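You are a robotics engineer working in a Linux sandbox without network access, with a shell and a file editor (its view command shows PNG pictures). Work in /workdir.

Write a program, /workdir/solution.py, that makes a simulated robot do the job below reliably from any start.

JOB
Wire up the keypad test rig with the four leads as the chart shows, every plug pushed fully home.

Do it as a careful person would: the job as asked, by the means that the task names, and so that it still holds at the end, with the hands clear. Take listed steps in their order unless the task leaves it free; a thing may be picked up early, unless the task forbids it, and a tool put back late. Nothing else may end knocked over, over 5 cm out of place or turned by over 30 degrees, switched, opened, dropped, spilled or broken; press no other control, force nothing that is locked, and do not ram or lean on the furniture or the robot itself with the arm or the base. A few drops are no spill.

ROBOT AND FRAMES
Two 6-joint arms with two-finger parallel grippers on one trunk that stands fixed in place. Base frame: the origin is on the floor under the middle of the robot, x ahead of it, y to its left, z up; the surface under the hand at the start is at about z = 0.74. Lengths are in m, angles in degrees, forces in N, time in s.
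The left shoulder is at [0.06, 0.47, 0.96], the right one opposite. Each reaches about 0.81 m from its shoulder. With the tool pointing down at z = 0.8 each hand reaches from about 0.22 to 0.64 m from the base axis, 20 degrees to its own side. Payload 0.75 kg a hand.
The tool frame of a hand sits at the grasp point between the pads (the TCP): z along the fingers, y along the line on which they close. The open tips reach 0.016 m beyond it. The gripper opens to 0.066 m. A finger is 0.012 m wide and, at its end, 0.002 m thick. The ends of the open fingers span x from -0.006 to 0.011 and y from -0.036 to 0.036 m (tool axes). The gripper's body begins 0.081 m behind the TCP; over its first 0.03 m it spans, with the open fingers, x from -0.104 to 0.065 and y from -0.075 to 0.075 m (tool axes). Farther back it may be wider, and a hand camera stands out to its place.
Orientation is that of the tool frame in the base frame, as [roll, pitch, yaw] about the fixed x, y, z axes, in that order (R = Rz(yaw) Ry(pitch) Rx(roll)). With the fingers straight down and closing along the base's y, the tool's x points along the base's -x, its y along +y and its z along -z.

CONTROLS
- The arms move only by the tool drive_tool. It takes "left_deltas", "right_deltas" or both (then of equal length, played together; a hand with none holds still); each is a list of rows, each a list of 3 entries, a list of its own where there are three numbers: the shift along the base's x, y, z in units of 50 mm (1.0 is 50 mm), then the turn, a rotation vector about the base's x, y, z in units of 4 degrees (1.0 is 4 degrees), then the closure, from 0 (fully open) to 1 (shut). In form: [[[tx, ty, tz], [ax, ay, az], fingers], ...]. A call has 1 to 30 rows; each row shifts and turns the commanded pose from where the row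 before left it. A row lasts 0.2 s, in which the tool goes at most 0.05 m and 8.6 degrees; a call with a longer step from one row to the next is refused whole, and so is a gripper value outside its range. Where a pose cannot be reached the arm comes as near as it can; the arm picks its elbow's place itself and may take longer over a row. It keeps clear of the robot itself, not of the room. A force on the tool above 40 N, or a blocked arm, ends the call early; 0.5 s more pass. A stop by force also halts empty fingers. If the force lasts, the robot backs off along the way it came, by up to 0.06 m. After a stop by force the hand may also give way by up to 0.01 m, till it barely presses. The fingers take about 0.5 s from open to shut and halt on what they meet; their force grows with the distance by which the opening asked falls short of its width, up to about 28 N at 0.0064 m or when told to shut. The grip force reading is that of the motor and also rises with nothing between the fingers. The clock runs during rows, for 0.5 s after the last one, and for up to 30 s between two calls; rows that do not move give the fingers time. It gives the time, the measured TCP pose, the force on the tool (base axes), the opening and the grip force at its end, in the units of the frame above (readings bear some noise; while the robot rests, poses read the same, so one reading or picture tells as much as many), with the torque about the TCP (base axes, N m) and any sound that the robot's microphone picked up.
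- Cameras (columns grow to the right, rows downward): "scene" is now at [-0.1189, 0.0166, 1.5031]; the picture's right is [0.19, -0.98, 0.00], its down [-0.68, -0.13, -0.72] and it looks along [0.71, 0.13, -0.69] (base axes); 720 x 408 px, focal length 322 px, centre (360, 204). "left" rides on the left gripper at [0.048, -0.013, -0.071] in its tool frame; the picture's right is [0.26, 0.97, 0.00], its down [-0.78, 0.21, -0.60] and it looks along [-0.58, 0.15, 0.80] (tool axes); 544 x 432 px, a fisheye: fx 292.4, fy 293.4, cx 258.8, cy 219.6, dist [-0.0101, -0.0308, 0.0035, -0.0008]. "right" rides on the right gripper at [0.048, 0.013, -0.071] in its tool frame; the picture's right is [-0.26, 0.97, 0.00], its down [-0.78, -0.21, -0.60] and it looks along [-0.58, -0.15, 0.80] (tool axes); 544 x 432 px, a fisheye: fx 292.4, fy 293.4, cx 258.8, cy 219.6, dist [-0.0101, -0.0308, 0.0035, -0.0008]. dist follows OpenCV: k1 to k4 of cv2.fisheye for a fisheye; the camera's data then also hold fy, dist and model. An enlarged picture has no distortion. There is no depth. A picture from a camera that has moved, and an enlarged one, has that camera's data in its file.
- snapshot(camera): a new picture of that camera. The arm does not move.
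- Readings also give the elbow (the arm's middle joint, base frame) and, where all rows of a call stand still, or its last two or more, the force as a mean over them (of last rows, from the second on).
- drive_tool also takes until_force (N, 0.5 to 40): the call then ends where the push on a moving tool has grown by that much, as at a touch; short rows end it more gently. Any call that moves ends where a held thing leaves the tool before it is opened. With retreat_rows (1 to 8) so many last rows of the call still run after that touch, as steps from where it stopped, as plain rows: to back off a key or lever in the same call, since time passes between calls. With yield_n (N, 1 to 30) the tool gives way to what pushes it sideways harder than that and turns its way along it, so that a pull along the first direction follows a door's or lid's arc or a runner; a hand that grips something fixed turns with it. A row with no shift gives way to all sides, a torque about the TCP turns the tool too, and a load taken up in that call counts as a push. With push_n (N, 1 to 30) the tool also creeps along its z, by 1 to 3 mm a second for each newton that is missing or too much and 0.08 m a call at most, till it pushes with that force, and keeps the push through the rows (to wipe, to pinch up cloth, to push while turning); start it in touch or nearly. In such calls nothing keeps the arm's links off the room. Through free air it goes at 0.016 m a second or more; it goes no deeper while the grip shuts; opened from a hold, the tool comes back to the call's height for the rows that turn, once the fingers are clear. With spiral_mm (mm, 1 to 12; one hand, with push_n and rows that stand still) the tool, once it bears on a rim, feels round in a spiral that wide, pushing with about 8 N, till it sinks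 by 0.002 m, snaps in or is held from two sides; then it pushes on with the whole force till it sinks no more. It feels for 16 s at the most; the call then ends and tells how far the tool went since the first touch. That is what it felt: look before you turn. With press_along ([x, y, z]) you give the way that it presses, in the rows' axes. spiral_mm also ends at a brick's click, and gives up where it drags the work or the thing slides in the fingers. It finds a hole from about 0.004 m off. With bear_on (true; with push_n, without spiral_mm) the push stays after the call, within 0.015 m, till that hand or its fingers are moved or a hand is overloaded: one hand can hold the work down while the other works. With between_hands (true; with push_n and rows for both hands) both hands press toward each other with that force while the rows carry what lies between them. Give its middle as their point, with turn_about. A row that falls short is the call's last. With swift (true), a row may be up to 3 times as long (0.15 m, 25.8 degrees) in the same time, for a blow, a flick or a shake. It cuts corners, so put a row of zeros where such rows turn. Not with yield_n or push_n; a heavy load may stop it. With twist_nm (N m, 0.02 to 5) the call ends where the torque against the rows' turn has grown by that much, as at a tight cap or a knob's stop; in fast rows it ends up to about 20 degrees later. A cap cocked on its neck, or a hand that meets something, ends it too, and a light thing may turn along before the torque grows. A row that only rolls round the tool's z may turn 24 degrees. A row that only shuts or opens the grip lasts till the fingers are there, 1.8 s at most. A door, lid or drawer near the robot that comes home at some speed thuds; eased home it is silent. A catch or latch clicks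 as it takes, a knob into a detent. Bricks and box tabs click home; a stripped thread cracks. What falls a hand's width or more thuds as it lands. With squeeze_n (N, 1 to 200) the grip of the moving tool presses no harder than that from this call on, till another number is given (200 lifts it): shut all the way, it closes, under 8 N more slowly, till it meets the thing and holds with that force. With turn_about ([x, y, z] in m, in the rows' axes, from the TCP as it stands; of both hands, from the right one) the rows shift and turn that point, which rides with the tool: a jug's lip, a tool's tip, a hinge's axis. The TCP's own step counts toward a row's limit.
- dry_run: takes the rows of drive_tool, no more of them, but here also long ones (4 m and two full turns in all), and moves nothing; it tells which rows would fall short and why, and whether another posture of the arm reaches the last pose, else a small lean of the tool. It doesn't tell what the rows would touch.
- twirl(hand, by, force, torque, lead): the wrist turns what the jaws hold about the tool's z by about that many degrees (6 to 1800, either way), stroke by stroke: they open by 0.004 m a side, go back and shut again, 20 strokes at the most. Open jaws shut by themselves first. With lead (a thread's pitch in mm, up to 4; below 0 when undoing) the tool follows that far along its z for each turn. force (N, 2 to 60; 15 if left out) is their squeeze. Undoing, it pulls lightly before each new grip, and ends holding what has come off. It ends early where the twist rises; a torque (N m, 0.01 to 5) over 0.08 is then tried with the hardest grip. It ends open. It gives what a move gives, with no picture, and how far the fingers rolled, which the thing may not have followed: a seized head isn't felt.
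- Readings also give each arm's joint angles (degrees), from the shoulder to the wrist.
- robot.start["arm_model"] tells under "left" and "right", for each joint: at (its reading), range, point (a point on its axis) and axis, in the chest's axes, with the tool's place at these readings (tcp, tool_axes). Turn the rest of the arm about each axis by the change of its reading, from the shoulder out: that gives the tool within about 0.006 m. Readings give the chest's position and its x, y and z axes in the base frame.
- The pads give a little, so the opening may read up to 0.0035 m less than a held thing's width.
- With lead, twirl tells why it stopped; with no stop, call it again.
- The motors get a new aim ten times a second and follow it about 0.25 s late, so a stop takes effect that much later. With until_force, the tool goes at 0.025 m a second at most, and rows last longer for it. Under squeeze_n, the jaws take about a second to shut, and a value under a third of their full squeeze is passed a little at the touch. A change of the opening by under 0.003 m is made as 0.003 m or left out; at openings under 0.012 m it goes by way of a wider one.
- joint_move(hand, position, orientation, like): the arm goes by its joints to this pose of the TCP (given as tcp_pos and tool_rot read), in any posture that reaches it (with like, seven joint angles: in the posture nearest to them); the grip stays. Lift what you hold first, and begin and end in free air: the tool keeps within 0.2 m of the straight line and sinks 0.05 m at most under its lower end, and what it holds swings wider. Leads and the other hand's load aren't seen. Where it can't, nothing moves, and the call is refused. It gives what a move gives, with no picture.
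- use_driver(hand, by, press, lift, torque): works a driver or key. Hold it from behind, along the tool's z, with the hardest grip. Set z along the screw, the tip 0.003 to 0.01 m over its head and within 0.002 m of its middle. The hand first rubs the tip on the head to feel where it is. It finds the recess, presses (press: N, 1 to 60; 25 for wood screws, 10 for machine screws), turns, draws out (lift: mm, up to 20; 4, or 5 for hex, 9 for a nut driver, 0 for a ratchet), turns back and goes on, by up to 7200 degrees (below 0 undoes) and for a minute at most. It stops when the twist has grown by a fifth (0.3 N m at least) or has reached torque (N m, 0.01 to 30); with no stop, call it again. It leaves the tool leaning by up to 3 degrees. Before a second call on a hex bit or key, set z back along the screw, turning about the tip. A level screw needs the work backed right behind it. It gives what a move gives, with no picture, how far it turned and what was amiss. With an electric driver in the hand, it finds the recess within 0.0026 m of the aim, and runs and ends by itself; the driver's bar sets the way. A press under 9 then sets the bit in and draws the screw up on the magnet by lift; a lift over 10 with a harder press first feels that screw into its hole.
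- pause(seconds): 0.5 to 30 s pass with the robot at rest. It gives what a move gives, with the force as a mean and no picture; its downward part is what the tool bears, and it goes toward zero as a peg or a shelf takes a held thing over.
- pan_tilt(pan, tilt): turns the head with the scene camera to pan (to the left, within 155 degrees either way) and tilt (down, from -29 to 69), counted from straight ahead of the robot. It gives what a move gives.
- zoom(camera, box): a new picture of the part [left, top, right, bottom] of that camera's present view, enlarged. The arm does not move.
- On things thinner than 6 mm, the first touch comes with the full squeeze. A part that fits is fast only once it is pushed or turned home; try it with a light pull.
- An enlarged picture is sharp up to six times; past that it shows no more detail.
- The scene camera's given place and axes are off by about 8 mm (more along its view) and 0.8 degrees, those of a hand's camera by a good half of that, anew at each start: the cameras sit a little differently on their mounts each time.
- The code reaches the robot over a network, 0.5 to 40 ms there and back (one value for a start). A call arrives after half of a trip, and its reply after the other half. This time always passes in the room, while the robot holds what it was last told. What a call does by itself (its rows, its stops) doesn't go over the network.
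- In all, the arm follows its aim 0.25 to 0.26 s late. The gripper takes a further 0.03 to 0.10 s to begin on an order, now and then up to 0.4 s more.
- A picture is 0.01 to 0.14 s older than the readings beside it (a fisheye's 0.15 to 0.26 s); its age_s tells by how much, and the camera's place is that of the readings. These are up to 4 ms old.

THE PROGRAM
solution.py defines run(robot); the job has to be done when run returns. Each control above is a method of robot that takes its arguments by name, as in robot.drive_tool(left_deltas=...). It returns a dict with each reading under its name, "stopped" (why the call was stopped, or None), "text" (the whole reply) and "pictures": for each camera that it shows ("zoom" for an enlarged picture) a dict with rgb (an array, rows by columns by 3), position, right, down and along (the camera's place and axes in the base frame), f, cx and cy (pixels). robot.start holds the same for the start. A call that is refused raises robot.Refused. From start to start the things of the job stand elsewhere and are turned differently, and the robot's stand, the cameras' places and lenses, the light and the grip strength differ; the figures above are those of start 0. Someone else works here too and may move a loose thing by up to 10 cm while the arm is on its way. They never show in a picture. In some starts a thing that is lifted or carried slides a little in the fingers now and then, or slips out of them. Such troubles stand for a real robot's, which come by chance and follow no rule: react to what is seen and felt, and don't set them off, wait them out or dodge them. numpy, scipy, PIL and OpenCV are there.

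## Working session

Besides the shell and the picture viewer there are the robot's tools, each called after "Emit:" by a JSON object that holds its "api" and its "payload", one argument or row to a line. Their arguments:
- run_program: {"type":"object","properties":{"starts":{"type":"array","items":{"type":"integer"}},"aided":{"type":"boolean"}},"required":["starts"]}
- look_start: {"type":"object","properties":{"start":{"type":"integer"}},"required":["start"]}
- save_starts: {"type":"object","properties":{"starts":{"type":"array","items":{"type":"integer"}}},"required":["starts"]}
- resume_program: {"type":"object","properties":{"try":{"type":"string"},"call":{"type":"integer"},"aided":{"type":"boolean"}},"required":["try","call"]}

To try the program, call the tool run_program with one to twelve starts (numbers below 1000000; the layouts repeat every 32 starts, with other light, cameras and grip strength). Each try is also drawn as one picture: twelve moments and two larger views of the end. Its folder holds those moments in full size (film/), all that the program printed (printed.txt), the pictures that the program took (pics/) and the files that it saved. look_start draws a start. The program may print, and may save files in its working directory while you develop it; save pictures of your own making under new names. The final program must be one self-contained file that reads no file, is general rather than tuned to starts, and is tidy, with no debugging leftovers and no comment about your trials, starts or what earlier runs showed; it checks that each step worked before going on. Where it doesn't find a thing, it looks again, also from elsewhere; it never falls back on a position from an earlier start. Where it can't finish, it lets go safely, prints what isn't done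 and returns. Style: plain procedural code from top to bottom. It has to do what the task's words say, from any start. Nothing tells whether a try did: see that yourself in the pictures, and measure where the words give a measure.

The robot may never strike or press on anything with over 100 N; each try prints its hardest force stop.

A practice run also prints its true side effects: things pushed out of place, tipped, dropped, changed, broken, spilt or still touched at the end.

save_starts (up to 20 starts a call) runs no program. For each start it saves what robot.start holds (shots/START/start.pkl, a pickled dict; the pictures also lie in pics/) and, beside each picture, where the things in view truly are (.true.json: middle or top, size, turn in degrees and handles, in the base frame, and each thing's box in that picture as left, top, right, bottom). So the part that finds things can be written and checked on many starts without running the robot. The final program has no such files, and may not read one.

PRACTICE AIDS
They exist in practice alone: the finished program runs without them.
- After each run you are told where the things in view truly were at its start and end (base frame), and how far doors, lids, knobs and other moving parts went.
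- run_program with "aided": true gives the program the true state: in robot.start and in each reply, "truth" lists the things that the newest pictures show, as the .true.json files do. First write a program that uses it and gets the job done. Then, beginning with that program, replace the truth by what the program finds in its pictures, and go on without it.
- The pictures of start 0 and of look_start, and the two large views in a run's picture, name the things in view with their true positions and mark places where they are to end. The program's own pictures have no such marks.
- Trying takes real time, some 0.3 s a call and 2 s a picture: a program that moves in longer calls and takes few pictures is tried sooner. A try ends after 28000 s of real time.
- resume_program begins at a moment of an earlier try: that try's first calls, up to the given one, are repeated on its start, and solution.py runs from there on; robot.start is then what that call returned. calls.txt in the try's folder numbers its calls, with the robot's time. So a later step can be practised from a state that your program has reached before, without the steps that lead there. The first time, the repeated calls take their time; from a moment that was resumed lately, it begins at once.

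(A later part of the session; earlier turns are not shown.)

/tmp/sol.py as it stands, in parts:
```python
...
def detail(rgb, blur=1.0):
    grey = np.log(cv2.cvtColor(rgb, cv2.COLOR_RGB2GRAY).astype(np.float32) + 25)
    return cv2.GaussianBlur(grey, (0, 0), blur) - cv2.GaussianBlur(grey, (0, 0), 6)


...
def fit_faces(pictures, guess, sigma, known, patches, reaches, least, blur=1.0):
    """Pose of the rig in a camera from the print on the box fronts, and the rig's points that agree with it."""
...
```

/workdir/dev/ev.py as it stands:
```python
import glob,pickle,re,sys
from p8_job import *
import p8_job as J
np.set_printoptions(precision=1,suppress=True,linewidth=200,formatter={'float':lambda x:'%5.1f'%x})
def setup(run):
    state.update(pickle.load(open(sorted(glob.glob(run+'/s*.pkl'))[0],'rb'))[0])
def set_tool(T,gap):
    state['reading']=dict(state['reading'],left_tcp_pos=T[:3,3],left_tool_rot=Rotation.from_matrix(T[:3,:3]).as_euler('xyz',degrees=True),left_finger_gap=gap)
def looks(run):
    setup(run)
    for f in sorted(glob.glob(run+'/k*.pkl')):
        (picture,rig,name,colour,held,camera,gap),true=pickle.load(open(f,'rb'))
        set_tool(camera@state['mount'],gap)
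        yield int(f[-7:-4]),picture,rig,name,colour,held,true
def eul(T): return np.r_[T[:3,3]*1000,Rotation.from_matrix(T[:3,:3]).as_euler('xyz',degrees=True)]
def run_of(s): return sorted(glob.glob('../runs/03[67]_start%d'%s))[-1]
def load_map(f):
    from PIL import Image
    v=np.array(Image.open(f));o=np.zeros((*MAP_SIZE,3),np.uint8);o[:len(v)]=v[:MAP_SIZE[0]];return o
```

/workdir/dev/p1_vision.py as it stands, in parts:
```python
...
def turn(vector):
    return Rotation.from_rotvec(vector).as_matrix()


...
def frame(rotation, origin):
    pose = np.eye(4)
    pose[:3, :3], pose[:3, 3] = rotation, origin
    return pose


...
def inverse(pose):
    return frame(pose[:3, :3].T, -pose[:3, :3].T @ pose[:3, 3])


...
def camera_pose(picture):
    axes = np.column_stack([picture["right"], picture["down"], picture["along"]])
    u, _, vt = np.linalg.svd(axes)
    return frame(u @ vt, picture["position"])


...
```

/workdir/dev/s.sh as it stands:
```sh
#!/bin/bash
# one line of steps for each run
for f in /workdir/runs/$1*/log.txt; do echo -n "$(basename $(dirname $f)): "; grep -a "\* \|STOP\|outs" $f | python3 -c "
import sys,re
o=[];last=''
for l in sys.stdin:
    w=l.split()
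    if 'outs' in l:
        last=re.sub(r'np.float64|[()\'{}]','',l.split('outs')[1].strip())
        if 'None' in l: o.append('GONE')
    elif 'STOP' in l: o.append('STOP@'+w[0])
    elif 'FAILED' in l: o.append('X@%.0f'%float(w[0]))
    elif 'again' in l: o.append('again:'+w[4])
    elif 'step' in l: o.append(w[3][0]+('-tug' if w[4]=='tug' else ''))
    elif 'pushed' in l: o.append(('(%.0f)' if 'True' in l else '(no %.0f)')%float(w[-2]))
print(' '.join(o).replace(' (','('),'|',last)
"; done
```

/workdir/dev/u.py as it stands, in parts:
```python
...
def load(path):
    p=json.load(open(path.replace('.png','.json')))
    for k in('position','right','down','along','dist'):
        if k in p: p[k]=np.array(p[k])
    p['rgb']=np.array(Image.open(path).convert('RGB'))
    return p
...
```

Emit:
{"api": "run_program", "payload": {
  "starts": [32,33,34,35,36,37,38,39]
}}

```text
start 32: the program ran to its end; ended at 2703 s after 1734 calls; force stops 1, the hardest at 40 N; side effects: none; picture: runs/047_start32/film.png
truly, at the start (base frame, m): red lead middle [0.485, 0.048, 0.743]; red plug middle [0.476, 0.23, 0.746], turned 3.0 degrees; red plug middle [0.493, -0.133, 0.746], turned -177.0 degrees; yellow lead middle [0.424, 0.209, 0.743]; yellow plug middle [0.448, 0.446, 0.746], turned -6.0 degrees; yellow plug middle [0.4, -0.028, 0.746], turned 175.0 degrees; green lead middle [0.333, 0.155, 0.743]; green plug middle [0.33, 0.394, 0.746], turned 1.0 degrees; green plug middle [0.336, -0.084, 0.746], turned -179.0 degrees; blue lead middle [0.388, 0.122, 0.742]; blue plug middle [0.386, 0.395, 0.746], turned 0.0 degrees; blue plug middle [0.39, -0.151, 0.746], turned -179.0 degrees
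truly, at the end (base frame, m): red lead middle [0.419, -0.041, 0.764]; red plug middle [0.51, -0.103, 0.784], turned -94.0 degrees; red plug middle [0.51, -0.013, 0.785], turned -90.0 degrees; yellow lead middle [0.36, 0.16, 0.745]; yellow plug middle [0.409, 0.317, 0.75], turned -99.0 degrees; yellow plug middle [0.487, 0.035, 0.748], turned -153.0 degrees; green lead middle [0.294, 0.257, 0.749]; green plug middle [0.326, 0.478, 0.746], turned 139.0 degrees; green plug middle [0.39, 0.074, 0.747], turned 97.0 degrees; blue lead middle [0.311, 0.347, 0.743]; blue plug middle [0.401, 0.438, 0.746], turned -88.0 degrees; blue plug middle [0.41, 0.415, 0.746], turned -57.0 degrees; top frame middle [0.46, -0.442, 0.761], turned -90.0 degrees; green membrane middle [0.46, -0.53, 0.757], turned -90.0 degrees; parts rest middle [0.46, -0.53, 0.748], turned -90.0 degrees; blue dome sheet middle [0.46, -0.618, 0.759], turned -90.0 degrees
Not done: the yellow lead is not plugged into C.
Not done: the yellow lead is not plugged into ROWS.
Not done: the green lead is not plugged into TRIG.
Not done: the green lead is not plugged into START.
Not done: the blue lead is not plugged into A.
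Not done: the blue lead is not plugged into COLS.

start 33: the program ran to its end; ended at 661 s after 515 calls; force stops 1, the hardest at 40 N; side effects: none; picture: runs/047_start33/film.png
truly, at the start (base frame, m): red lead middle [0.481, 0.034, 0.743]; red plug middle [0.464, 0.215, 0.746], turned 5.0 degrees; red plug middle [0.498, -0.147, 0.746], turned -175.0 degrees; yellow lead middle [0.432, 0.084, 0.743]; yellow plug middle [0.402, 0.321, 0.746], turned 7.0 degrees; yellow plug middle [0.463, -0.152, 0.746], turned -173.0 degrees; green lead middle [0.339, 0.101, 0.743]; green plug middle [0.332, 0.34, 0.746], turned 2.0 degrees; green plug middle [0.346, -0.138, 0.746], turned -178.0 degrees; blue lead middle [0.32, 0.206, 0.742]; blue plug middle [0.321, 0.48, 0.746], turned 0.0 degrees; blue plug middle [0.317, -0.067, 0.746], turned 180.0 degrees
truly, at the end (base frame, m): red lead middle [0.416, -0.05, 0.764]; red plug middle [0.51, -0.103, 0.784], turned -94.0 degrees; red plug middle [0.51, -0.012, 0.784], turned -93.0 degrees; yellow lead middle [0.394, 0.201, 0.761]; yellow plug middle [0.512, 0.289, 0.785], turned -90.0 degrees; yellow plug middle [0.512, 0.143, 0.785], turned -90.0 degrees; green lead middle [0.408, 0.171, 0.763]; green plug middle [0.513, 0.237, 0.785], turned -90.0 degrees; green plug middle [0.513, 0.039, 0.785], turned -89.0 degrees; blue lead middle [0.388, 0.243, 0.761]; blue plug middle [0.513, 0.393, 0.785], turned -90.0 degrees; blue plug middle [0.512, 0.091, 0.784], turned -90.0 degrees; top frame middle [0.46, -0.442, 0.761], turned -90.0 degrees; green membrane middle [0.46, -0.53, 0.757], turned -90.0 degrees; parts rest middle [0.46, -0.53, 0.748], turned -90.0 degrees; blue dome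 sheet middle [0.46, -0.618, 0.759], turned -90.0 degrees

start 34: the program ran to its end; ended at 631 s after 477 calls; force stops 0; side effects: none; picture: runs/047_start34/film.png
truly, at the start (base frame, m): red lead middle [0.476, 0.123, 0.743]; red plug middle [0.455, 0.303, 0.746], turned 5.0 degrees; red plug middle [0.499, -0.057, 0.746], turned -173.0 degrees; yellow lead middle [0.463, 0.035, 0.744]; yellow plug middle [0.509, 0.269, 0.746], turned -9.0 degrees; yellow plug middle [0.435, -0.201, 0.746], turned 176.0 degrees; green lead middle [0.393, 0.116, 0.743]; green plug middle [0.355, 0.352, 0.746], turned 9.0 degrees; green plug middle [0.43, -0.12, 0.746], turned -171.0 degrees; blue lead middle [0.325, 0.058, 0.742]; blue plug middle [0.297, 0.33, 0.746], turned 6.0 degrees; blue plug middle [0.351, -0.214, 0.746], turned -174.0 degrees
truly, at the end (base frame, m): red lead middle [0.418, -0.044, 0.764]; red plug middle [0.51, -0.103, 0.785], turned -94.0 degrees; red plug middle [0.511, -0.012, 0.785], turned -91.0 degrees; yellow lead middle [0.394, 0.2, 0.761]; yellow plug middle [0.512, 0.289, 0.785], turned -90.0 degrees; yellow plug middle [0.512, 0.143, 0.785], turned -90.0 degrees; green lead middle [0.405, 0.169, 0.762]; green plug middle [0.513, 0.237, 0.785], turned -90.0 degrees; green plug middle [0.513, 0.039, 0.785], turned -88.0 degrees; blue lead middle [0.388, 0.243, 0.759]; blue plug middle [0.512, 0.393, 0.785], turned -90.0 degrees; blue plug middle [0.512, 0.091, 0.784], turned -90.0 degrees; top frame middle [0.46, -0.442, 0.761], turned -90.0 degrees; green membrane middle [0.46, -0.53, 0.757], turned -90.0 degrees; parts rest middle [0.46, -0.53, 0.748], turned -90.0 degrees; blue dome sheet middle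 [0.46, -0.618, 0.759], turned -90.0 degrees

start 35: the program ran to its end; ended at 966 s after 696 calls; force stops 1, the hardest at 40 N; side effects: none; picture: runs/047_start35/film.png
truly, at the start (base frame, m): red lead middle [0.402, 0.269, 0.743]; red plug middle [0.395, 0.45, 0.746], turned 5.0 degrees; red plug middle [0.414, 0.088, 0.746], turned -170.0 degrees; yellow lead middle [0.422, 0.134, 0.743]; yellow plug middle [0.436, 0.372, 0.746], turned -4.0 degrees; yellow plug middle [0.41, -0.104, 0.746], turned 177.0 degrees; green lead middle [0.375, 0.142, 0.743]; green plug middle [0.372, 0.381, 0.746], turned 1.0 degrees; green plug middle [0.378, -0.097, 0.746], turned -179.0 degrees; blue lead middle [0.262, 0.185, 0.742]; blue plug middle [0.261, 0.459, 0.746], turned 0.0 degrees; blue plug middle [0.263, -0.088, 0.746], turned -180.0 degrees
truly, at the end (base frame, m): red lead middle [0.412, 0.103, 0.782]; red plug middle [0.461, 0.088, 0.784], turned -92.0 degrees; red plug middle [0.461, -0.004, 0.785], turned -86.0 degrees; yellow lead middle [0.375, 0.292, 0.763]; yellow plug middle [0.462, 0.389, 0.784], turned -90.0 degrees; yellow plug middle [0.462, 0.242, 0.785], turned -88.0 degrees; green lead middle [0.371, 0.269, 0.759]; green plug middle [0.463, 0.337, 0.785], turned -90.0 degrees; green plug middle [0.463, 0.139, 0.785], turned -89.0 degrees; blue lead middle [0.339, 0.348, 0.758]; blue plug middle [0.462, 0.493, 0.785], turned -90.0 degrees; blue plug middle [0.462, 0.191, 0.785], turned -90.0 degrees; top frame middle [0.41, -0.342, 0.761], turned -90.0 degrees; green membrane middle [0.41, -0.43, 0.757], turned -90.0 degrees; parts rest middle [0.41, -0.43, 0.748], turned -90.0 degrees; blue dome sheet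 middle [0.41, -0.518, 0.759], turned -90.0 degrees

start 36: the program ran to its end; ended at 720 s after 539 calls; force stops 1, the hardest at 40 N; side effects: none; picture: runs/047_start36/film.png
truly, at the start (base frame, m): red lead middle [0.444, 0.131, 0.744]; red plug middle [0.458, 0.312, 0.746], turned -1.0 degrees; red plug middle [0.419, -0.049, 0.746], turned 171.0 degrees; yellow lead middle [0.388, 0.039, 0.743]; yellow plug middle [0.4, 0.278, 0.746], turned -3.0 degrees; yellow plug middle [0.376, -0.199, 0.746], turned 177.0 degrees; green lead middle [0.351, 0.119, 0.743]; green plug middle [0.363, 0.357, 0.746], turned -3.0 degrees; green plug middle [0.339, -0.12, 0.746], turned 177.0 degrees; blue lead middle [0.423, 0.137, 0.742]; blue plug middle [0.402, 0.409, 0.746], turned 9.0 degrees; blue plug middle [0.477, -0.127, 0.746], turned -166.0 degrees; top frame middle [0.46, -0.392, 0.761], turned -90.0 degrees
truly, at the end (base frame, m): red lead middle [0.418, 0.0, 0.77]; red plug middle [0.51, -0.053, 0.785], turned -92.0 degrees; red plug middle [0.511, 0.037, 0.785], turned -92.0 degrees; yellow lead middle [0.399, 0.231, 0.764]; yellow plug middle [0.512, 0.339, 0.785], turned -90.0 degrees; yellow plug middle [0.512, 0.193, 0.785], turned -90.0 degrees; green lead middle [0.405, 0.224, 0.763]; green plug middle [0.512, 0.287, 0.785], turned -90.0 degrees; green plug middle [0.512, 0.09, 0.785], turned -91.0 degrees; blue lead middle [0.39, 0.296, 0.759]; blue plug middle [0.512, 0.443, 0.785], turned -90.0 degrees; blue plug middle [0.512, 0.141, 0.785], turned -90.0 degrees; top frame middle [0.46, -0.392, 0.761], turned -90.0 degrees; green membrane middle [0.46, -0.48, 0.757], turned -90.0 degrees; parts rest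 middle [0.46, -0.48, 0.748], turned -90.0 degrees; blue dome sheet middle [0.46, -0.568, 0.759], turned -90.0 degrees

start 37: the program ran to its end; ended at 629 s after 475 calls; force stops 0; side effects: none; picture: runs/047_start37/film.png
truly, at the start (base frame, m): red lead middle [0.416, 0.028, 0.743]; red plug middle [0.432, 0.209, 0.746], turned -5.0 degrees; red plug middle [0.401, -0.153, 0.746], turned 175.0 degrees; yellow lead middle [0.476, 0.072, 0.743]; yellow plug middle [0.49, 0.31, 0.746], turned -3.0 degrees; yellow plug middle [0.462, -0.166, 0.746], turned 177.0 degrees; green lead middle [0.364, 0.091, 0.743]; green plug middle [0.373, 0.33, 0.746], turned -2.0 degrees; green plug middle [0.356, -0.148, 0.746], turned 178.0 degrees; blue lead middle [0.281, 0.093, 0.742]; blue plug middle [0.264, 0.366, 0.746], turned 3.0 degrees; blue plug middle [0.297, -0.18, 0.746], turned -177.0 degrees
truly, at the end (base frame, m): red lead middle [0.465, -0.007, 0.778]; red plug middle [0.51, -0.103, 0.785], turned -94.0 degrees; red plug middle [0.51, -0.012, 0.785], turned 89.0 degrees; yellow lead middle [0.429, 0.158, 0.766]; yellow plug middle [0.512, 0.289, 0.785], turned -90.0 degrees; yellow plug middle [0.512, 0.143, 0.785], turned -90.0 degrees; green lead middle [0.396, 0.141, 0.76]; green plug middle [0.513, 0.237, 0.785], turned -90.0 degrees; green plug middle [0.513, 0.039, 0.785], turned -89.0 degrees; blue lead middle [0.389, 0.243, 0.758]; blue plug middle [0.512, 0.393, 0.785], turned -90.0 degrees; blue plug middle [0.512, 0.091, 0.784], turned -90.0 degrees; top frame middle [0.46, -0.442, 0.761], turned -90.0 degrees; green membrane middle [0.46, -0.53, 0.757], turned -90.0 degrees; parts rest middle [0.46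, -0.53, 0.748], turned -90.0 degrees; blue dome sheet middle [0.46, -0.618, 0.759], turned -90.0 degrees

start 38: the program ran to its end; ended at 716 s after 530 calls; force stops 1, the hardest at 40 N; side effects: none; picture: runs/047_start38/film.png
truly, at the start (base frame, m): red lead middle [0.4, 0.056, 0.743]; red plug middle [0.372, 0.235, 0.746], turned 8.0 degrees; red plug middle [0.427, -0.123, 0.746], turned -173.0 degrees; yellow lead middle [0.4, 0.03, 0.744]; yellow plug middle [0.413, 0.259, 0.746], turned 21.0 degrees; yellow plug middle [0.388, -0.198, 0.746], turned -160.0 degrees; green lead middle [0.464, 0.115, 0.743]; green plug middle [0.441, 0.353, 0.746], turned 6.0 degrees; green plug middle [0.487, -0.123, 0.746], turned -174.0 degrees; blue lead middle [0.284, 0.054, 0.742]; blue plug middle [0.277, 0.327, 0.746], turned 1.0 degrees; blue plug middle [0.291, -0.219, 0.746], turned -179.0 degrees
truly, at the end (base frame, m): red lead middle [0.458, -0.007, 0.773]; red plug middle [0.51, -0.103, 0.785], turned -94.0 degrees; red plug middle [0.51, -0.012, 0.785], turned -93.0 degrees; yellow lead middle [0.462, 0.158, 0.76]; yellow plug middle [0.512, 0.289, 0.785], turned -90.0 degrees; yellow plug middle [0.512, 0.143, 0.785], turned -90.0 degrees; green lead middle [0.398, 0.152, 0.76]; green plug middle [0.513, 0.237, 0.785], turned -90.0 degrees; green plug middle [0.513, 0.039, 0.785], turned -89.0 degrees; blue lead middle [0.389, 0.242, 0.759]; blue plug middle [0.513, 0.393, 0.785], turned -90.0 degrees; blue plug middle [0.512, 0.091, 0.785], turned -90.0 degrees; top frame middle [0.46, -0.442, 0.761], turned -90.0 degrees; green membrane middle [0.46, -0.53, 0.757], turned -90.0 degrees; parts rest middle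 [0.46, -0.53, 0.748], turned -90.0 degrees; blue dome sheet middle [0.46, -0.618, 0.759], turned -90.0 degrees

start 39: the program ran to its end; ended at 575 s after 441 calls; force stops 0; side effects: none; picture: runs/047_start39/film.png
truly, at the start (base frame, m): red lead middle [0.426, 0.088, 0.745]; red plug middle [0.406, 0.268, 0.746], turned 14.0 degrees; red plug middle [0.408, -0.09, 0.746], turned 166.0 degrees; yellow lead middle [0.394, 0.12, 0.743]; yellow plug middle [0.435, 0.354, 0.746], turned -5.0 degrees; yellow plug middle [0.365, -0.115, 0.746], turned 179.0 degrees; green lead middle [0.34, 0.111, 0.743]; green plug middle [0.385, 0.346, 0.746], turned -11.0 degrees; green plug middle [0.295, -0.124, 0.746], turned 169.0 degrees; blue lead middle [0.279, 0.27, 0.742]; blue plug middle [0.282, 0.544, 0.746], turned -1.0 degrees; blue plug middle [0.276, -0.003, 0.746], turned 179.0 degrees
truly, at the end (base frame, m): red lead middle [0.375, 0.02, 0.766]; red plug middle [0.461, 0.037, 0.785], turned -89.0 degrees; red plug middle [0.461, -0.053, 0.785], turned 88.0 degrees; yellow lead middle [0.344, 0.257, 0.76]; yellow plug middle [0.462, 0.339, 0.785], turned -90.0 degrees; yellow plug middle [0.463, 0.193, 0.785], turned -90.0 degrees; green lead middle [0.35, 0.175, 0.759]; green plug middle [0.463, 0.287, 0.785], turned -90.0 degrees; green plug middle [0.463, 0.089, 0.785], turned -89.0 degrees; blue lead middle [0.339, 0.293, 0.76]; blue plug middle [0.462, 0.443, 0.785], turned -90.0 degrees; blue plug middle [0.462, 0.141, 0.785], turned -90.0 degrees; top frame middle [0.41, -0.392, 0.761], turned -90.0 degrees; green membrane middle [0.41, -0.48, 0.757], turned -90.0 degrees; parts rest middle [0.41, -0.48,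 0.748], turned -90.0 degrees; blue dome sheet middle [0.41, -0.568, 0.759], turned -90.0 degrees
```

```bash
/workdir/dev/s.sh 047
```

```text
047_start32: y(no 24) X@136 b X@158 r STOP@229.4(16) r X@265 r X@282 g X@300 y-tug g(no 17) X@450 y X@472 g-tug g(no 17) X@615 b-tug b(no 14)(no 13) X@766 b X@786 y-tug g-tug X@889 y(no 27) X@994 y X@1014 y X@1049 y X@1083 b(no 14)(no 13) X@1202 g(no 20) X@1310 g(no 6)(no 2)(no 6)(no 6)(no 6)(no 6)(no 18) X@1539 y(no 24) X@1658 y-tug STOP@1707.1 b-tug X@1755 y(no 27) X@1867 r(16) g-tug g X@2003 g X@2019 g X@2040 g X@2078 b-tug b X@2153 b(no 14)(no 13) X@2256 y(no 26) X@2356 y X@2373 y X@2404 b-tug b-tug g X@2536 b(no 14)(no 13) X@2642 g X@2667 b X@2699 | 5 V: 0.2, LAMP: 0.1
047_start33: y(8) y(11) r STOP@233.2(6) r(13) g(8) g(14) b(6) b(11) again:5 STOP@578.5 again:COLS(no 11) again:COLS(no 11) | C: 0.4, ROWS: 0.4, 5 V: 0.4, LAMP: 0.3, TRIG: -0.4, START: -0.2, A: 0.3, COLS: 0.7
047_start34: y-tug r(16) r(13) y(9) y(9) g(8) g-tug g(11) b(7) b(11) | 5 V: 0.2, LAMP: -0.3, C: 0.4, ROWS: 0.1, TRIG: -0.4, START: 0.1, A: 0.7, COLS: 0.6
047_start35: y-tug g(9) g(11) r(15) r(21) STOP@340.3 y-tug b(9) b(11) y-tug y(9) y-tug y-tug y(6) again:LAMP(no 10) again:LAMP(no 11) again:5(no 11) again:COLS(no 11) again:C(no 11) | TRIG: -0.4, START: -0.1, LAMP: 0.2, 5 V: -0.3, A: 0.2, COLS: 0.4, ROWS: 0.2, C: 0.6
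047_start36: r(20) r-tug r(13) b X@235 g(12) g(9) b-tug b(8) b-tug b(9) y-tug y STOP@627.7(6) y(8) | 5 V: 0.1, LAMP: -0.4, TRIG: 0.3, START: 0.6, A: 0.4, COLS: 0.1, C: 0.1, ROWS: -0.1
047_start37: y-tug y(6) y-tug y(11) r(19) r(12) g(9) g(14) b(8) b(11) | C: 0.2, ROWS: 0.3, 5 V: 0.4, LAMP: -0.1, TRIG: -0.6, START: -0.0, A: 0.2, COLS: 0.5
047_start38: r STOP@104.8(21) r-tug r-tug y(8) r(12) y X@357 y(9) g(8) g-tug g(11) b(8) b(9) | 5 V: 0.2, C: 0.2, LAMP: 0.1, ROWS: -0.1, TRIG: -0.5, START: 0.1, A: 0.1, COLS: 0.4
047_start39: y-tug g(7) g(8) r(14) r(15) y(8) y(9) b(6) b(9) | TRIG: -0.3, START: -0.2, LAMP: -0.5, 5 V: -0.4, C: 0.2, ROWS: -0.2, A: 0.2, COLS: 0.2
```

```bash
cd /workdir/runs/047_start32; awk '$1<160' log.txt | grep -av "options" | cut -c1-175 | head -110
```

```text
   6.7  mount 0.97 [ 3.57  2.42 -3.29] [156. 152. 127.]
  10.2  rig 0.69 39 [537.24  88.21 785.  ] 199 {'red': ['LAMP', '5 V'], 'yellow': ['C', 'ROWS'], 'green': ['TRIG', 'START'], 'blue': ['A', 'COLS']}
  10.2  sockets [[-0.01  0.03  0.02  0.08  0.07  0.03  0.02  0.01 -0.07 -0.07]
  14.6 #001 reg A 0 0 [537.24  88.21 785.  ] mm [0. 0. 0.] deg [-7.6  2.5  4.3]
  16.2 #002 reg A 0 0 [537.24  88.21 785.  ] mm [0. 0. 0.] deg [-9.   0.5  2.1]
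  18.3 #003 reg C 0 7 [537.24  88.21 785.  ] mm [0. 0. 0.] deg [ 6.5 -3.  -4.9]
  19.8 #004 reg C 0 8 [516.86  82.2  788.19] mm [-0.09  0.39  2.58] deg [-8.5  3.1  2.7]
  21.8 #005 reg TRIG 0 3 [516.86  82.2  788.19] mm [-0.09  0.39  2.58] deg [ 8.2 -5.2 -4. ]
  23.3 #006 reg TRIG 0 4 [516.86  82.2  788.19] mm [-0.09  0.39  2.58] deg [-8.3  3.8  3.8]
  25.5 #007 reg ROWS 0 3 [516.86  82.2  788.19] mm [-0.09  0.39  2.58] deg [-6.6  8.3  2.5]
  27.1 #008 reg ROWS 0 0 [516.86  82.2  788.19] mm [-0.09  0.39  2.58] deg [-8.   7.5  2.8]
  28.8 #009 reg COLS 0 3 [516.86  82.2  788.19] mm [-0.09  0.39  2.58] deg [-0.3  1.4 -4.8]
  30.4 #010 reg COLS 0 0 [516.86  82.2  788.19] mm [-0.09  0.39  2.58] deg [-8.3  8.7  2.1]
  32.1 #011 reg START 0 5 [516.86  82.2  788.19] mm [-0.09  0.39  2.58] deg [-6.5 11.4  2.5]
  33.7 #012 reg START 0 4 [516.86  82.2  788.19] mm [-0.09  0.39  2.58] deg [-8.6 11.4  2.8]
  35.7 #013 reg LAMP -20 9 [511.85  59.64 787.58] mm [ 2.96 -3.69  1.87] deg [  8.  -12.4  -6.4]
  37.3 #014 reg LAMP -25 65 [520.19  50.87 788.77] mm [ 0.95 -1.36 -1.75] deg [-7.2 11.3  3.7]
  39.5 #015 reg 5 V -45 52 [513.82  53.54 785.49] mm [ 0.68 -3.22 -2.95] deg [-7.4 13.7  3.4]
  41.0 #016 reg 5 V -40 62 [515.34  54.92 785.2 ] mm [ 0.92 -3.35 -2.69] deg [-10.1  15.5   4.4]
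  47.7 #017 survey call 47
  47.7  * step yellow connect 1.62 [-75.42 392.96] [ 0. 26. -8.] C [-98.71 397.3 ]
  57.4 #018 plug yellow 0.09 0.96
  57.4    off [-29.8    1.71   1.03] mm [-1.28 -1.04 -0.56] deg
  58.9 #019 plug yellow 1.00 1.00
  58.9    off [-1.75 -1.04  0.26] mm [-0.38  1.24 -0.13] deg
  60.2 #020 plug yellow 1.00 1.00
  60.2    off [ 1.11  0.16 -0.29] mm [-0.03 -0.51  0.07] deg
  66.3    touch 4.90 [-85.94 342.99 -23.1 ] [-1.1 -1.3  5.4]
  68.2    touch -0.10 [-85.94 343.09 -23.  ] [ 0.3 -1.6  5.1]
  68.2    down [ 0.34 -1.05  1.89] mm [-0.28 -0.2  -0.18] deg [ 0.3 -1.6  5.1]
  69.6    shut 0.0149 [ 0.9 -1.3  5.6]
  71.9 #021 plug yellow 1.00 1.00
  71.9    held [-0.65  0.12 -1.12] mm [-0.54 -0.64 -0.27] deg
  80.2    at [-46.44  -3.7    5.32]
  81.6    at [-37.73  -1.14   0.89]
  81.6 #022 plug yellow 1.00 1.00
  81.6    held [-0.66  0.02 -0.92] mm [-0.89 -1.26 -0.25] deg
  81.6    socket 0.00 [0. 0.]
  81.6    miss [-37.74  -1.24   1.23] [-50.74 222.75   1.12] mm [-0.44 -0.65  0.14] deg TRUE None
  83.0    at [-30.95  -0.05  -0.66]
  84.4    at [-24.75  -0.43  -0.56]
  85.5    at [-19.87   0.11   0.19]
  85.5 #023 plug yellow 1.00 1.00
  85.5    held [-0.59  0.02 -0.98] mm [-0.87 -1.18 -0.22] deg
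  85.5    socket 0.00 [0. 0.]
  85.5    miss [-19.8    0.12   0.1 ] [-32.8  224.13   0.15] mm [0.03 0.03 0.08] deg TRUE None
  86.8    at [-16.2    0.52  -0.3 ]
  88.0    at [-13.2    0.06  -0.7 ]
  89.1    at [-9.2  -0.22 -0.2 ]
  89.1 #024 plug yellow 0.99 0.99
  89.1    held [-0.61  0.03 -1.  ] mm [-0.86 -1.08 -0.15] deg
  89.1    socket 0.05 [-5.7  -5.02]
  89.1    miss [-9.22 -0.19 -0.23] [-22.22 223.81  -0.16] mm [-0.04  0.12  0.11] deg TRUE None
  89.1    lined call 75
  90.0    push [-5.92  0.64  0.37] 0.00 [-8.8  4.4  1.4] [ 0.24 24.8   1.  ] []
  90.7    push [-4.24  0.13 -0.38] -0.73 [-9.   3.5  2. ] [ 0.18 24.7   1.09] []
  91.5    push [-2.14 -0.13 -0.28] 0.01 [-9.1  3.   1.8] [ 0.08 24.7   1.09] []
  92.2    push [ 0.86 -0.47  0.92] 0.37 [-9.   2.5  2.1] [ 0.18 24.7   1.09] []
  92.9    push [ 3.36 -0.57 -0.08] -0.07 [-9.3  4.3  1.4] [ 0.18 24.7   1.09] []
  93.7    push [ 5.76  0.13 -0.18] -0.07 [-9.8  3.7  1.9] [ 0.18 24.7   1.09] []
  94.4    push [ 8.86 -0.13  0.12] 0.02 [-9.8  3.5  2.2] [ 0.08 24.7   1.09] []
  95.2    push [10.04 -0.78 -0.24] -0.51 [-9.4  3.   2.7] [ 0.12 24.6   1.19] []
  95.9    push [10.45 -0.94 -2.17] 0.64 [-13.2   5.1   2.4] [ 0.15 24.2   1.28] []
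  96.6    push [10.62 -0.85 -2.12] 2.44 [-9.8  1.5  3.2] [ 0.09 24.1   1.37] []
  97.5    push [10.68 -0.91 -1.94] 4.43 [-12.9   2.6   1.7] [-0.01 23.9   1.38] []
  99.8    push [10.78 -2.71 -0.77] 6.93 [-9.4 -1.4  3.2] [ 0.4  23.5   1.19] []
 102.2    push [11.21 -3.64 -0.11] 9.43 [-12.   -1.5   3.1] [ 0.14 23.6   1.29] []
 104.5    push [11.68 -4.12 -0.44] 11.93 [-13.2  -0.6   4.1] [-0.21 23.9   1.38] []
 106.9    push [12.2  -3.66 -0.38] 14.43 [-17.2  -1.3   3.4] [-0.53 24.    1.56] []
 109.2    push [13.32 -3.44 -0.53] 16.93 [-13.   -4.6   3.2] [-1.25 24.1   1.29] []
 111.6    push [14.2  -2.87 -0.08] 19.43 [-22.9   0.1   3. ] [-1.09 24.    1.2 ] []
 113.9    push [16.51 -2.38  0.4 ] 21.93 [-17.8  -4.5   1.4] [-1.42 24.49  1.11] []
 116.3    push [20.54 -1.73  2.16] 24.43 [-22.6  -2.6   2.3] [-1.32 24.59  1.11] []
 116.3  * pushed C False [20.54 -1.73  2.16] 24.43 1
 132.9    at [-46.2    0.41   1.13]
 134.2    at [-41.93  -2.87   3.7 ]
 134.2 #025 plug yellow 0.43 0.58
 134.2    held [-2.58  1.61 -3.28] mm [ 1.3  -1.17  2.1 ] deg
 134.2 #026 plug yellow 0.68 0.71
 134.2    held [-8.18  1.12  0.53] mm [ 3.28 -8.14  4.47] deg
 134.2 #027 plug yellow 0.92 0.92
 134.2    held [-10.01   0.5    2.29] mm [  4.87 -16.97   2.83] deg
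 134.2    socket 0.00 [0. 0.]
 134.2    miss [-51.81  -1.83  10.68] [-64.29 221.59   7.11] mm [  5.39 -16.18   2.78] deg TRUE None
 136.5  * FAILED
 140.4    touch 13.30 [-139.26  218.    -18.99] [-1.7  0.7  9.3]
 142.4    touch 0.00 [-139.06  218.1   -18.99] [-2.   0.6  8.3]
 148.0 #028 survey call 117
 148.0  * step blue connect 0.18 [-139.02  342.96] [ 0. 26.  0.] A [-160.    397.28]
 157.5 #029 plug blue 0.09 0.33
 157.5    off [-23.52  10.93 -15.49] mm [3.87 1.03 0.47] deg
 157.5  * FAILED
```

```bash
cd /workdir/runs; python - <<'E'
import glob,re,numpy as np,collections
cnt=collections.defaultdict(list);offs=[]
for f in sorted(glob.glob('0[34]*_start*/log.txt')):
    if int(f[:3])<36 or '_start32' in f: continue
    L=open(f).read().split('\n');seen=collections.Counter()
    r=[l for l in L if '  rig ' in l]
    if not r: continue
    num=lambda s:np.array(s.split(),float)
    rig=num(re.search(r'\[(.*?)\]',r[0]).group(1));B=[]
    for l in L:
        m=re.search(r'reg (.+?) (-?\d+) (\d+) \[(.*?)\] mm \[(.*?)\]',l)
        if m: cnt[m.group(1),seen[m.group(1)]].append(int(m.group(3)));seen[m.group(1)]+=1;B.append(np.r_[num(m.group(4))-rig,num(m.group(5))])
    offs.append((f.split('/')[0].split('start')[1],B[0].round(0),np.ptp(B,axis=0).round(0)))
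for k,v in cnt.items(): print(k,min(v),int(np.median(v)),max(v))
for s,a,b in {o[0]:o for o in offs}.values(): print(s,a,b)
E
grep -a -h "  socket " 04[3-7]_start*/log.txt | awk '{print int($3*20)/20}' | sort -n | uniq -c | tr '\n' ';'; echo; grep -a "  socket " 047_start32/log.txt | awk '{printf "%s ", $3}'
```

```text
('A', 0) 15 28 34
('A', 1) 19 23 32
('C', 0) 51 58 67
('C', 1) 42 48 56
('TRIG', 0) 36 41 49
('TRIG', 1) 35 42 49
('ROWS', 0) 34 41 51
('ROWS', 1) 33 41 66
('COLS', 0) 60 66 78
('COLS', 1) 56 61 78
('START', 0) 72 79 89
('START', 1) 60 70 91
('LAMP', 0) 50 65 82
('LAMP', 1) 50 64 89
('5 V', 0) 35 57 67
('5 V', 1) 29 49 70
1 [-7. 13. -2. -1.  2.  5.] [8. 2. 1. 1. 3. 2.]
10 [ 2. 11.  0. -1.  0. -0.] [8. 3. 5. 0. 2. 1.]
11 [25. -8. -1.  1. -0. -2.] [3. 2. 3. 0. 1. 0.]
12 [-7. 11. -4.  1.  2.  3.] [8. 6. 6. 1. 3. 2.]
13 [ 5.  2.  0. -1. -1.  2.] [2. 2. 2. 0. 2. 1.]
2 [-16.   4.  -1.   2.   0.  -2.] [2. 1. 4. 0. 1. 1.]
4 [ 3. 10.  0.  1. -1. -1.] [8. 2. 5. 1. 2. 1.]
5 [-1.  4.  1. -4. -1.  4.] [8. 4. 6. 0. 3. 1.]
6 [  9. -15.   1.   1.  -1.  -1.] [7. 1. 1. 0. 1. 0.]
7 [-4. -6.  1. -1. -1.  1.] [6. 3. 3. 1. 2. 1.]
8 [-2. -2. -1.  3.  0. -2.] [4. 3. 6. 0. 2. 0.]
9 [-18.   0.  -0.  -1.   0.   1.] [2. 1. 2. 0. 1. 1.]
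0 [-12.  -8.   2.   1.  -3.  -3.] [11.  3.  2.  1.  2.  2.]
14 [17. -2.  1.  2. -1. -2.] [3. 4. 2. 1. 2. 1.]
15 [-15.  12.  -2.   1.   1.   2.] [6. 3. 3. 0. 1. 1.]
3 [11.  7.  3. -1. -3.  4.] [11. 15.  4.  4.  4.  2.]
33 [ 0. 14. -2. -2.  1.  5.] [9. 2. 3. 1. 3. 2.]
34 [-16.  -5.  -1.   2.  -0.  -1.] [3. 2. 4. 0. 1. 0.]
35 [-2.  2.  4. -1. -3.  4.] [11. 14.  4.  4.  5.  4.]
36 [ -3. -10.  -2.   1.   1.  -1.] [9. 4. 6. 0. 3. 1.]
37 [ 5.  4.  1. -3. -1.  4.] [9. 4. 6. 1. 4. 2.]
38 [-34.  -6.   1.   1.  -1.  -2.] [7. 2. 1. 1. 1. 1.]
39 [18.  8.  1. -0. -1.  1.] [7. 4. 3. 2. 2. 1.]
     48 0;     12 0.05;     11 0.1;     20 0.15;      8 0.2;     15 0.25;     10 0.3;     21 0.35;      4 0.4;      7 0.45;      4 0.5;      7 0.55;     16 0.6;     14 0.65;     23 0.7;     57 0.75;     94 0.8;    204 0.85;    155 0.9;
0.00 0.00 0.05 0.00 0.00 0.06 0.24 0.00 0.26 0.25 0.28 0.00 0.28 0.28 0.28 0.11 0.15 0.17 0.15 0.14 0.17 0.12 0.00 0.00 0.06 0.00 0.00 0.16 0.19 0.16 0.14 0.15 0.00 0.34 0.25 0.26 0.23 0.34 0.38 0.37 0.32 0.38 0.38 0.32 0.38 0.38 0.33 0.39 0.38 0.23 0.00 0.29 0.53 0.00 0.05 0.07 0.10 0.78 0.80 0.82 0.13 0.16 0.16 0.00 0.15 0.16 0.15 0.00 0.00 0.00 0.00 0.07 0.15 0.17 0.16 0.00 0.14 0.14 
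```

```bash
cd /workdir/dev; cat > r1.py <<'E'
from ev import *
import time
rng=np.random.default_rng(0)
def nominal(run):
    return pickle.load(open(sorted(glob.glob(run+'/s*.pkl'))[0],'rb'))[0]
run='../runs/047_start32';setup(run);known=detail(state['face'])
sig=np.array([0.05]*3+[0.02]*3)
for n in (1,3,5,7,9,11):
    p,_,_,_,mount=pickle.load(open(run+'/d%03d.pkl'%n,'rb'))
    guess=inverse(camera_pose(p))@state['rig0'];t=time.time()
    pose,pts=fit_faces([p],guess,sig,known,state['marks'],(110,16,5),0.7)
    print(n,len(pts),eul(camera_pose(p)@pose),'%.1fs'%(time.time()-t))
for run in sorted(glob.glob('../runs/04[67]_start*')):
    if run.endswith('32'): continue
    setup(run);known=detail(state['face']);o=[]
    for n in (1,3,9):
        p,pts0,true,_,mount=pickle.load(open(run+'/d%03d.pkl'%n,'rb'))
        for k in range(3):
            cam=inverse(true);cam=frame(turn(rng.normal(0,np.radians(2.5),3))@cam[:3,:3],cam[:3,3]+rng.uniform(-1,1,3)*[.035,.04,.01])
            pose,pts=fit_faces([p],inverse(cam),sig,known,state['marks'],(110,16,5),0.7)
            e=np.linalg.norm((inverse(pose)@mount)[:3,3]-(inverse(true)@mount)[:3,3])*1000
            o.append('%d/%.0f'%(len(pts),e))
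    print(run[-11:],*o)
E
time python r1.py
```

```text
1 4 [535.9  78.0 735.5   0.5   2.1  -0.5] 0.2s
3 41 [503.1  52.1 786.0   1.1  -1.9  -4.0] 0.2s
5 60 [506.7  49.7 788.9   0.9  -2.2  -4.1] 0.2s
7 50 [512.7  49.4 791.5   0.7  -2.6  -3.9] 0.3s
9 58 [516.2  49.6 792.7   0.7  -2.7  -3.6] 0.3s
11 72 [520.0  50.9 793.7   0.7  -3.2  -3.2] 0.3s
046_start10 27/0 26/0 27/1 57/0 59/0 60/0 60/0 60/0 60/0
046_start11 26/0 25/1 26/0 68/0 66/0 66/0 70/0 70/0 70/0
046_start12 2/45 28/0 28/0 62/0 59/0 62/0 61/0 61/0 61/0
046_start13 28/0 28/0 28/0 53/0 53/0 53/0 67/0 67/0 67/0
046_start14 24/0 23/1 24/0 56/0 56/0 56/0 65/0 65/0 65/0
/046_start3 30/1 30/1 5/32 54/0 55/0 57/0 64/0 64/0 64/0
047_start33 34/0 34/0 34/0 60/0 60/0 60/0 66/0 66/0 66/0
047_start34 17/1 17/2 17/1 58/0 58/0 58/0 66/0 66/0 66/0
047_start35 31/0 31/1 31/0 59/0 59/0 59/0 65/0 65/0 65/0
047_start36 17/2 17/0 17/0 62/0 62/0 62/0 62/0 62/0 62/0
047_start37 30/1 30/0 30/0 51/0 51/0 51/0 65/0 65/0 65/0
047_start38 16/0 16/1 16/1 60/0 60/0 60/0 70/0 70/0 70/0
047_start39 29/0 29/0 29/0 54/0 54/0 54/0 63/0 63/0 63/0
real	0m31.006s
user	0m29.141s
sys	0m1.975s
```

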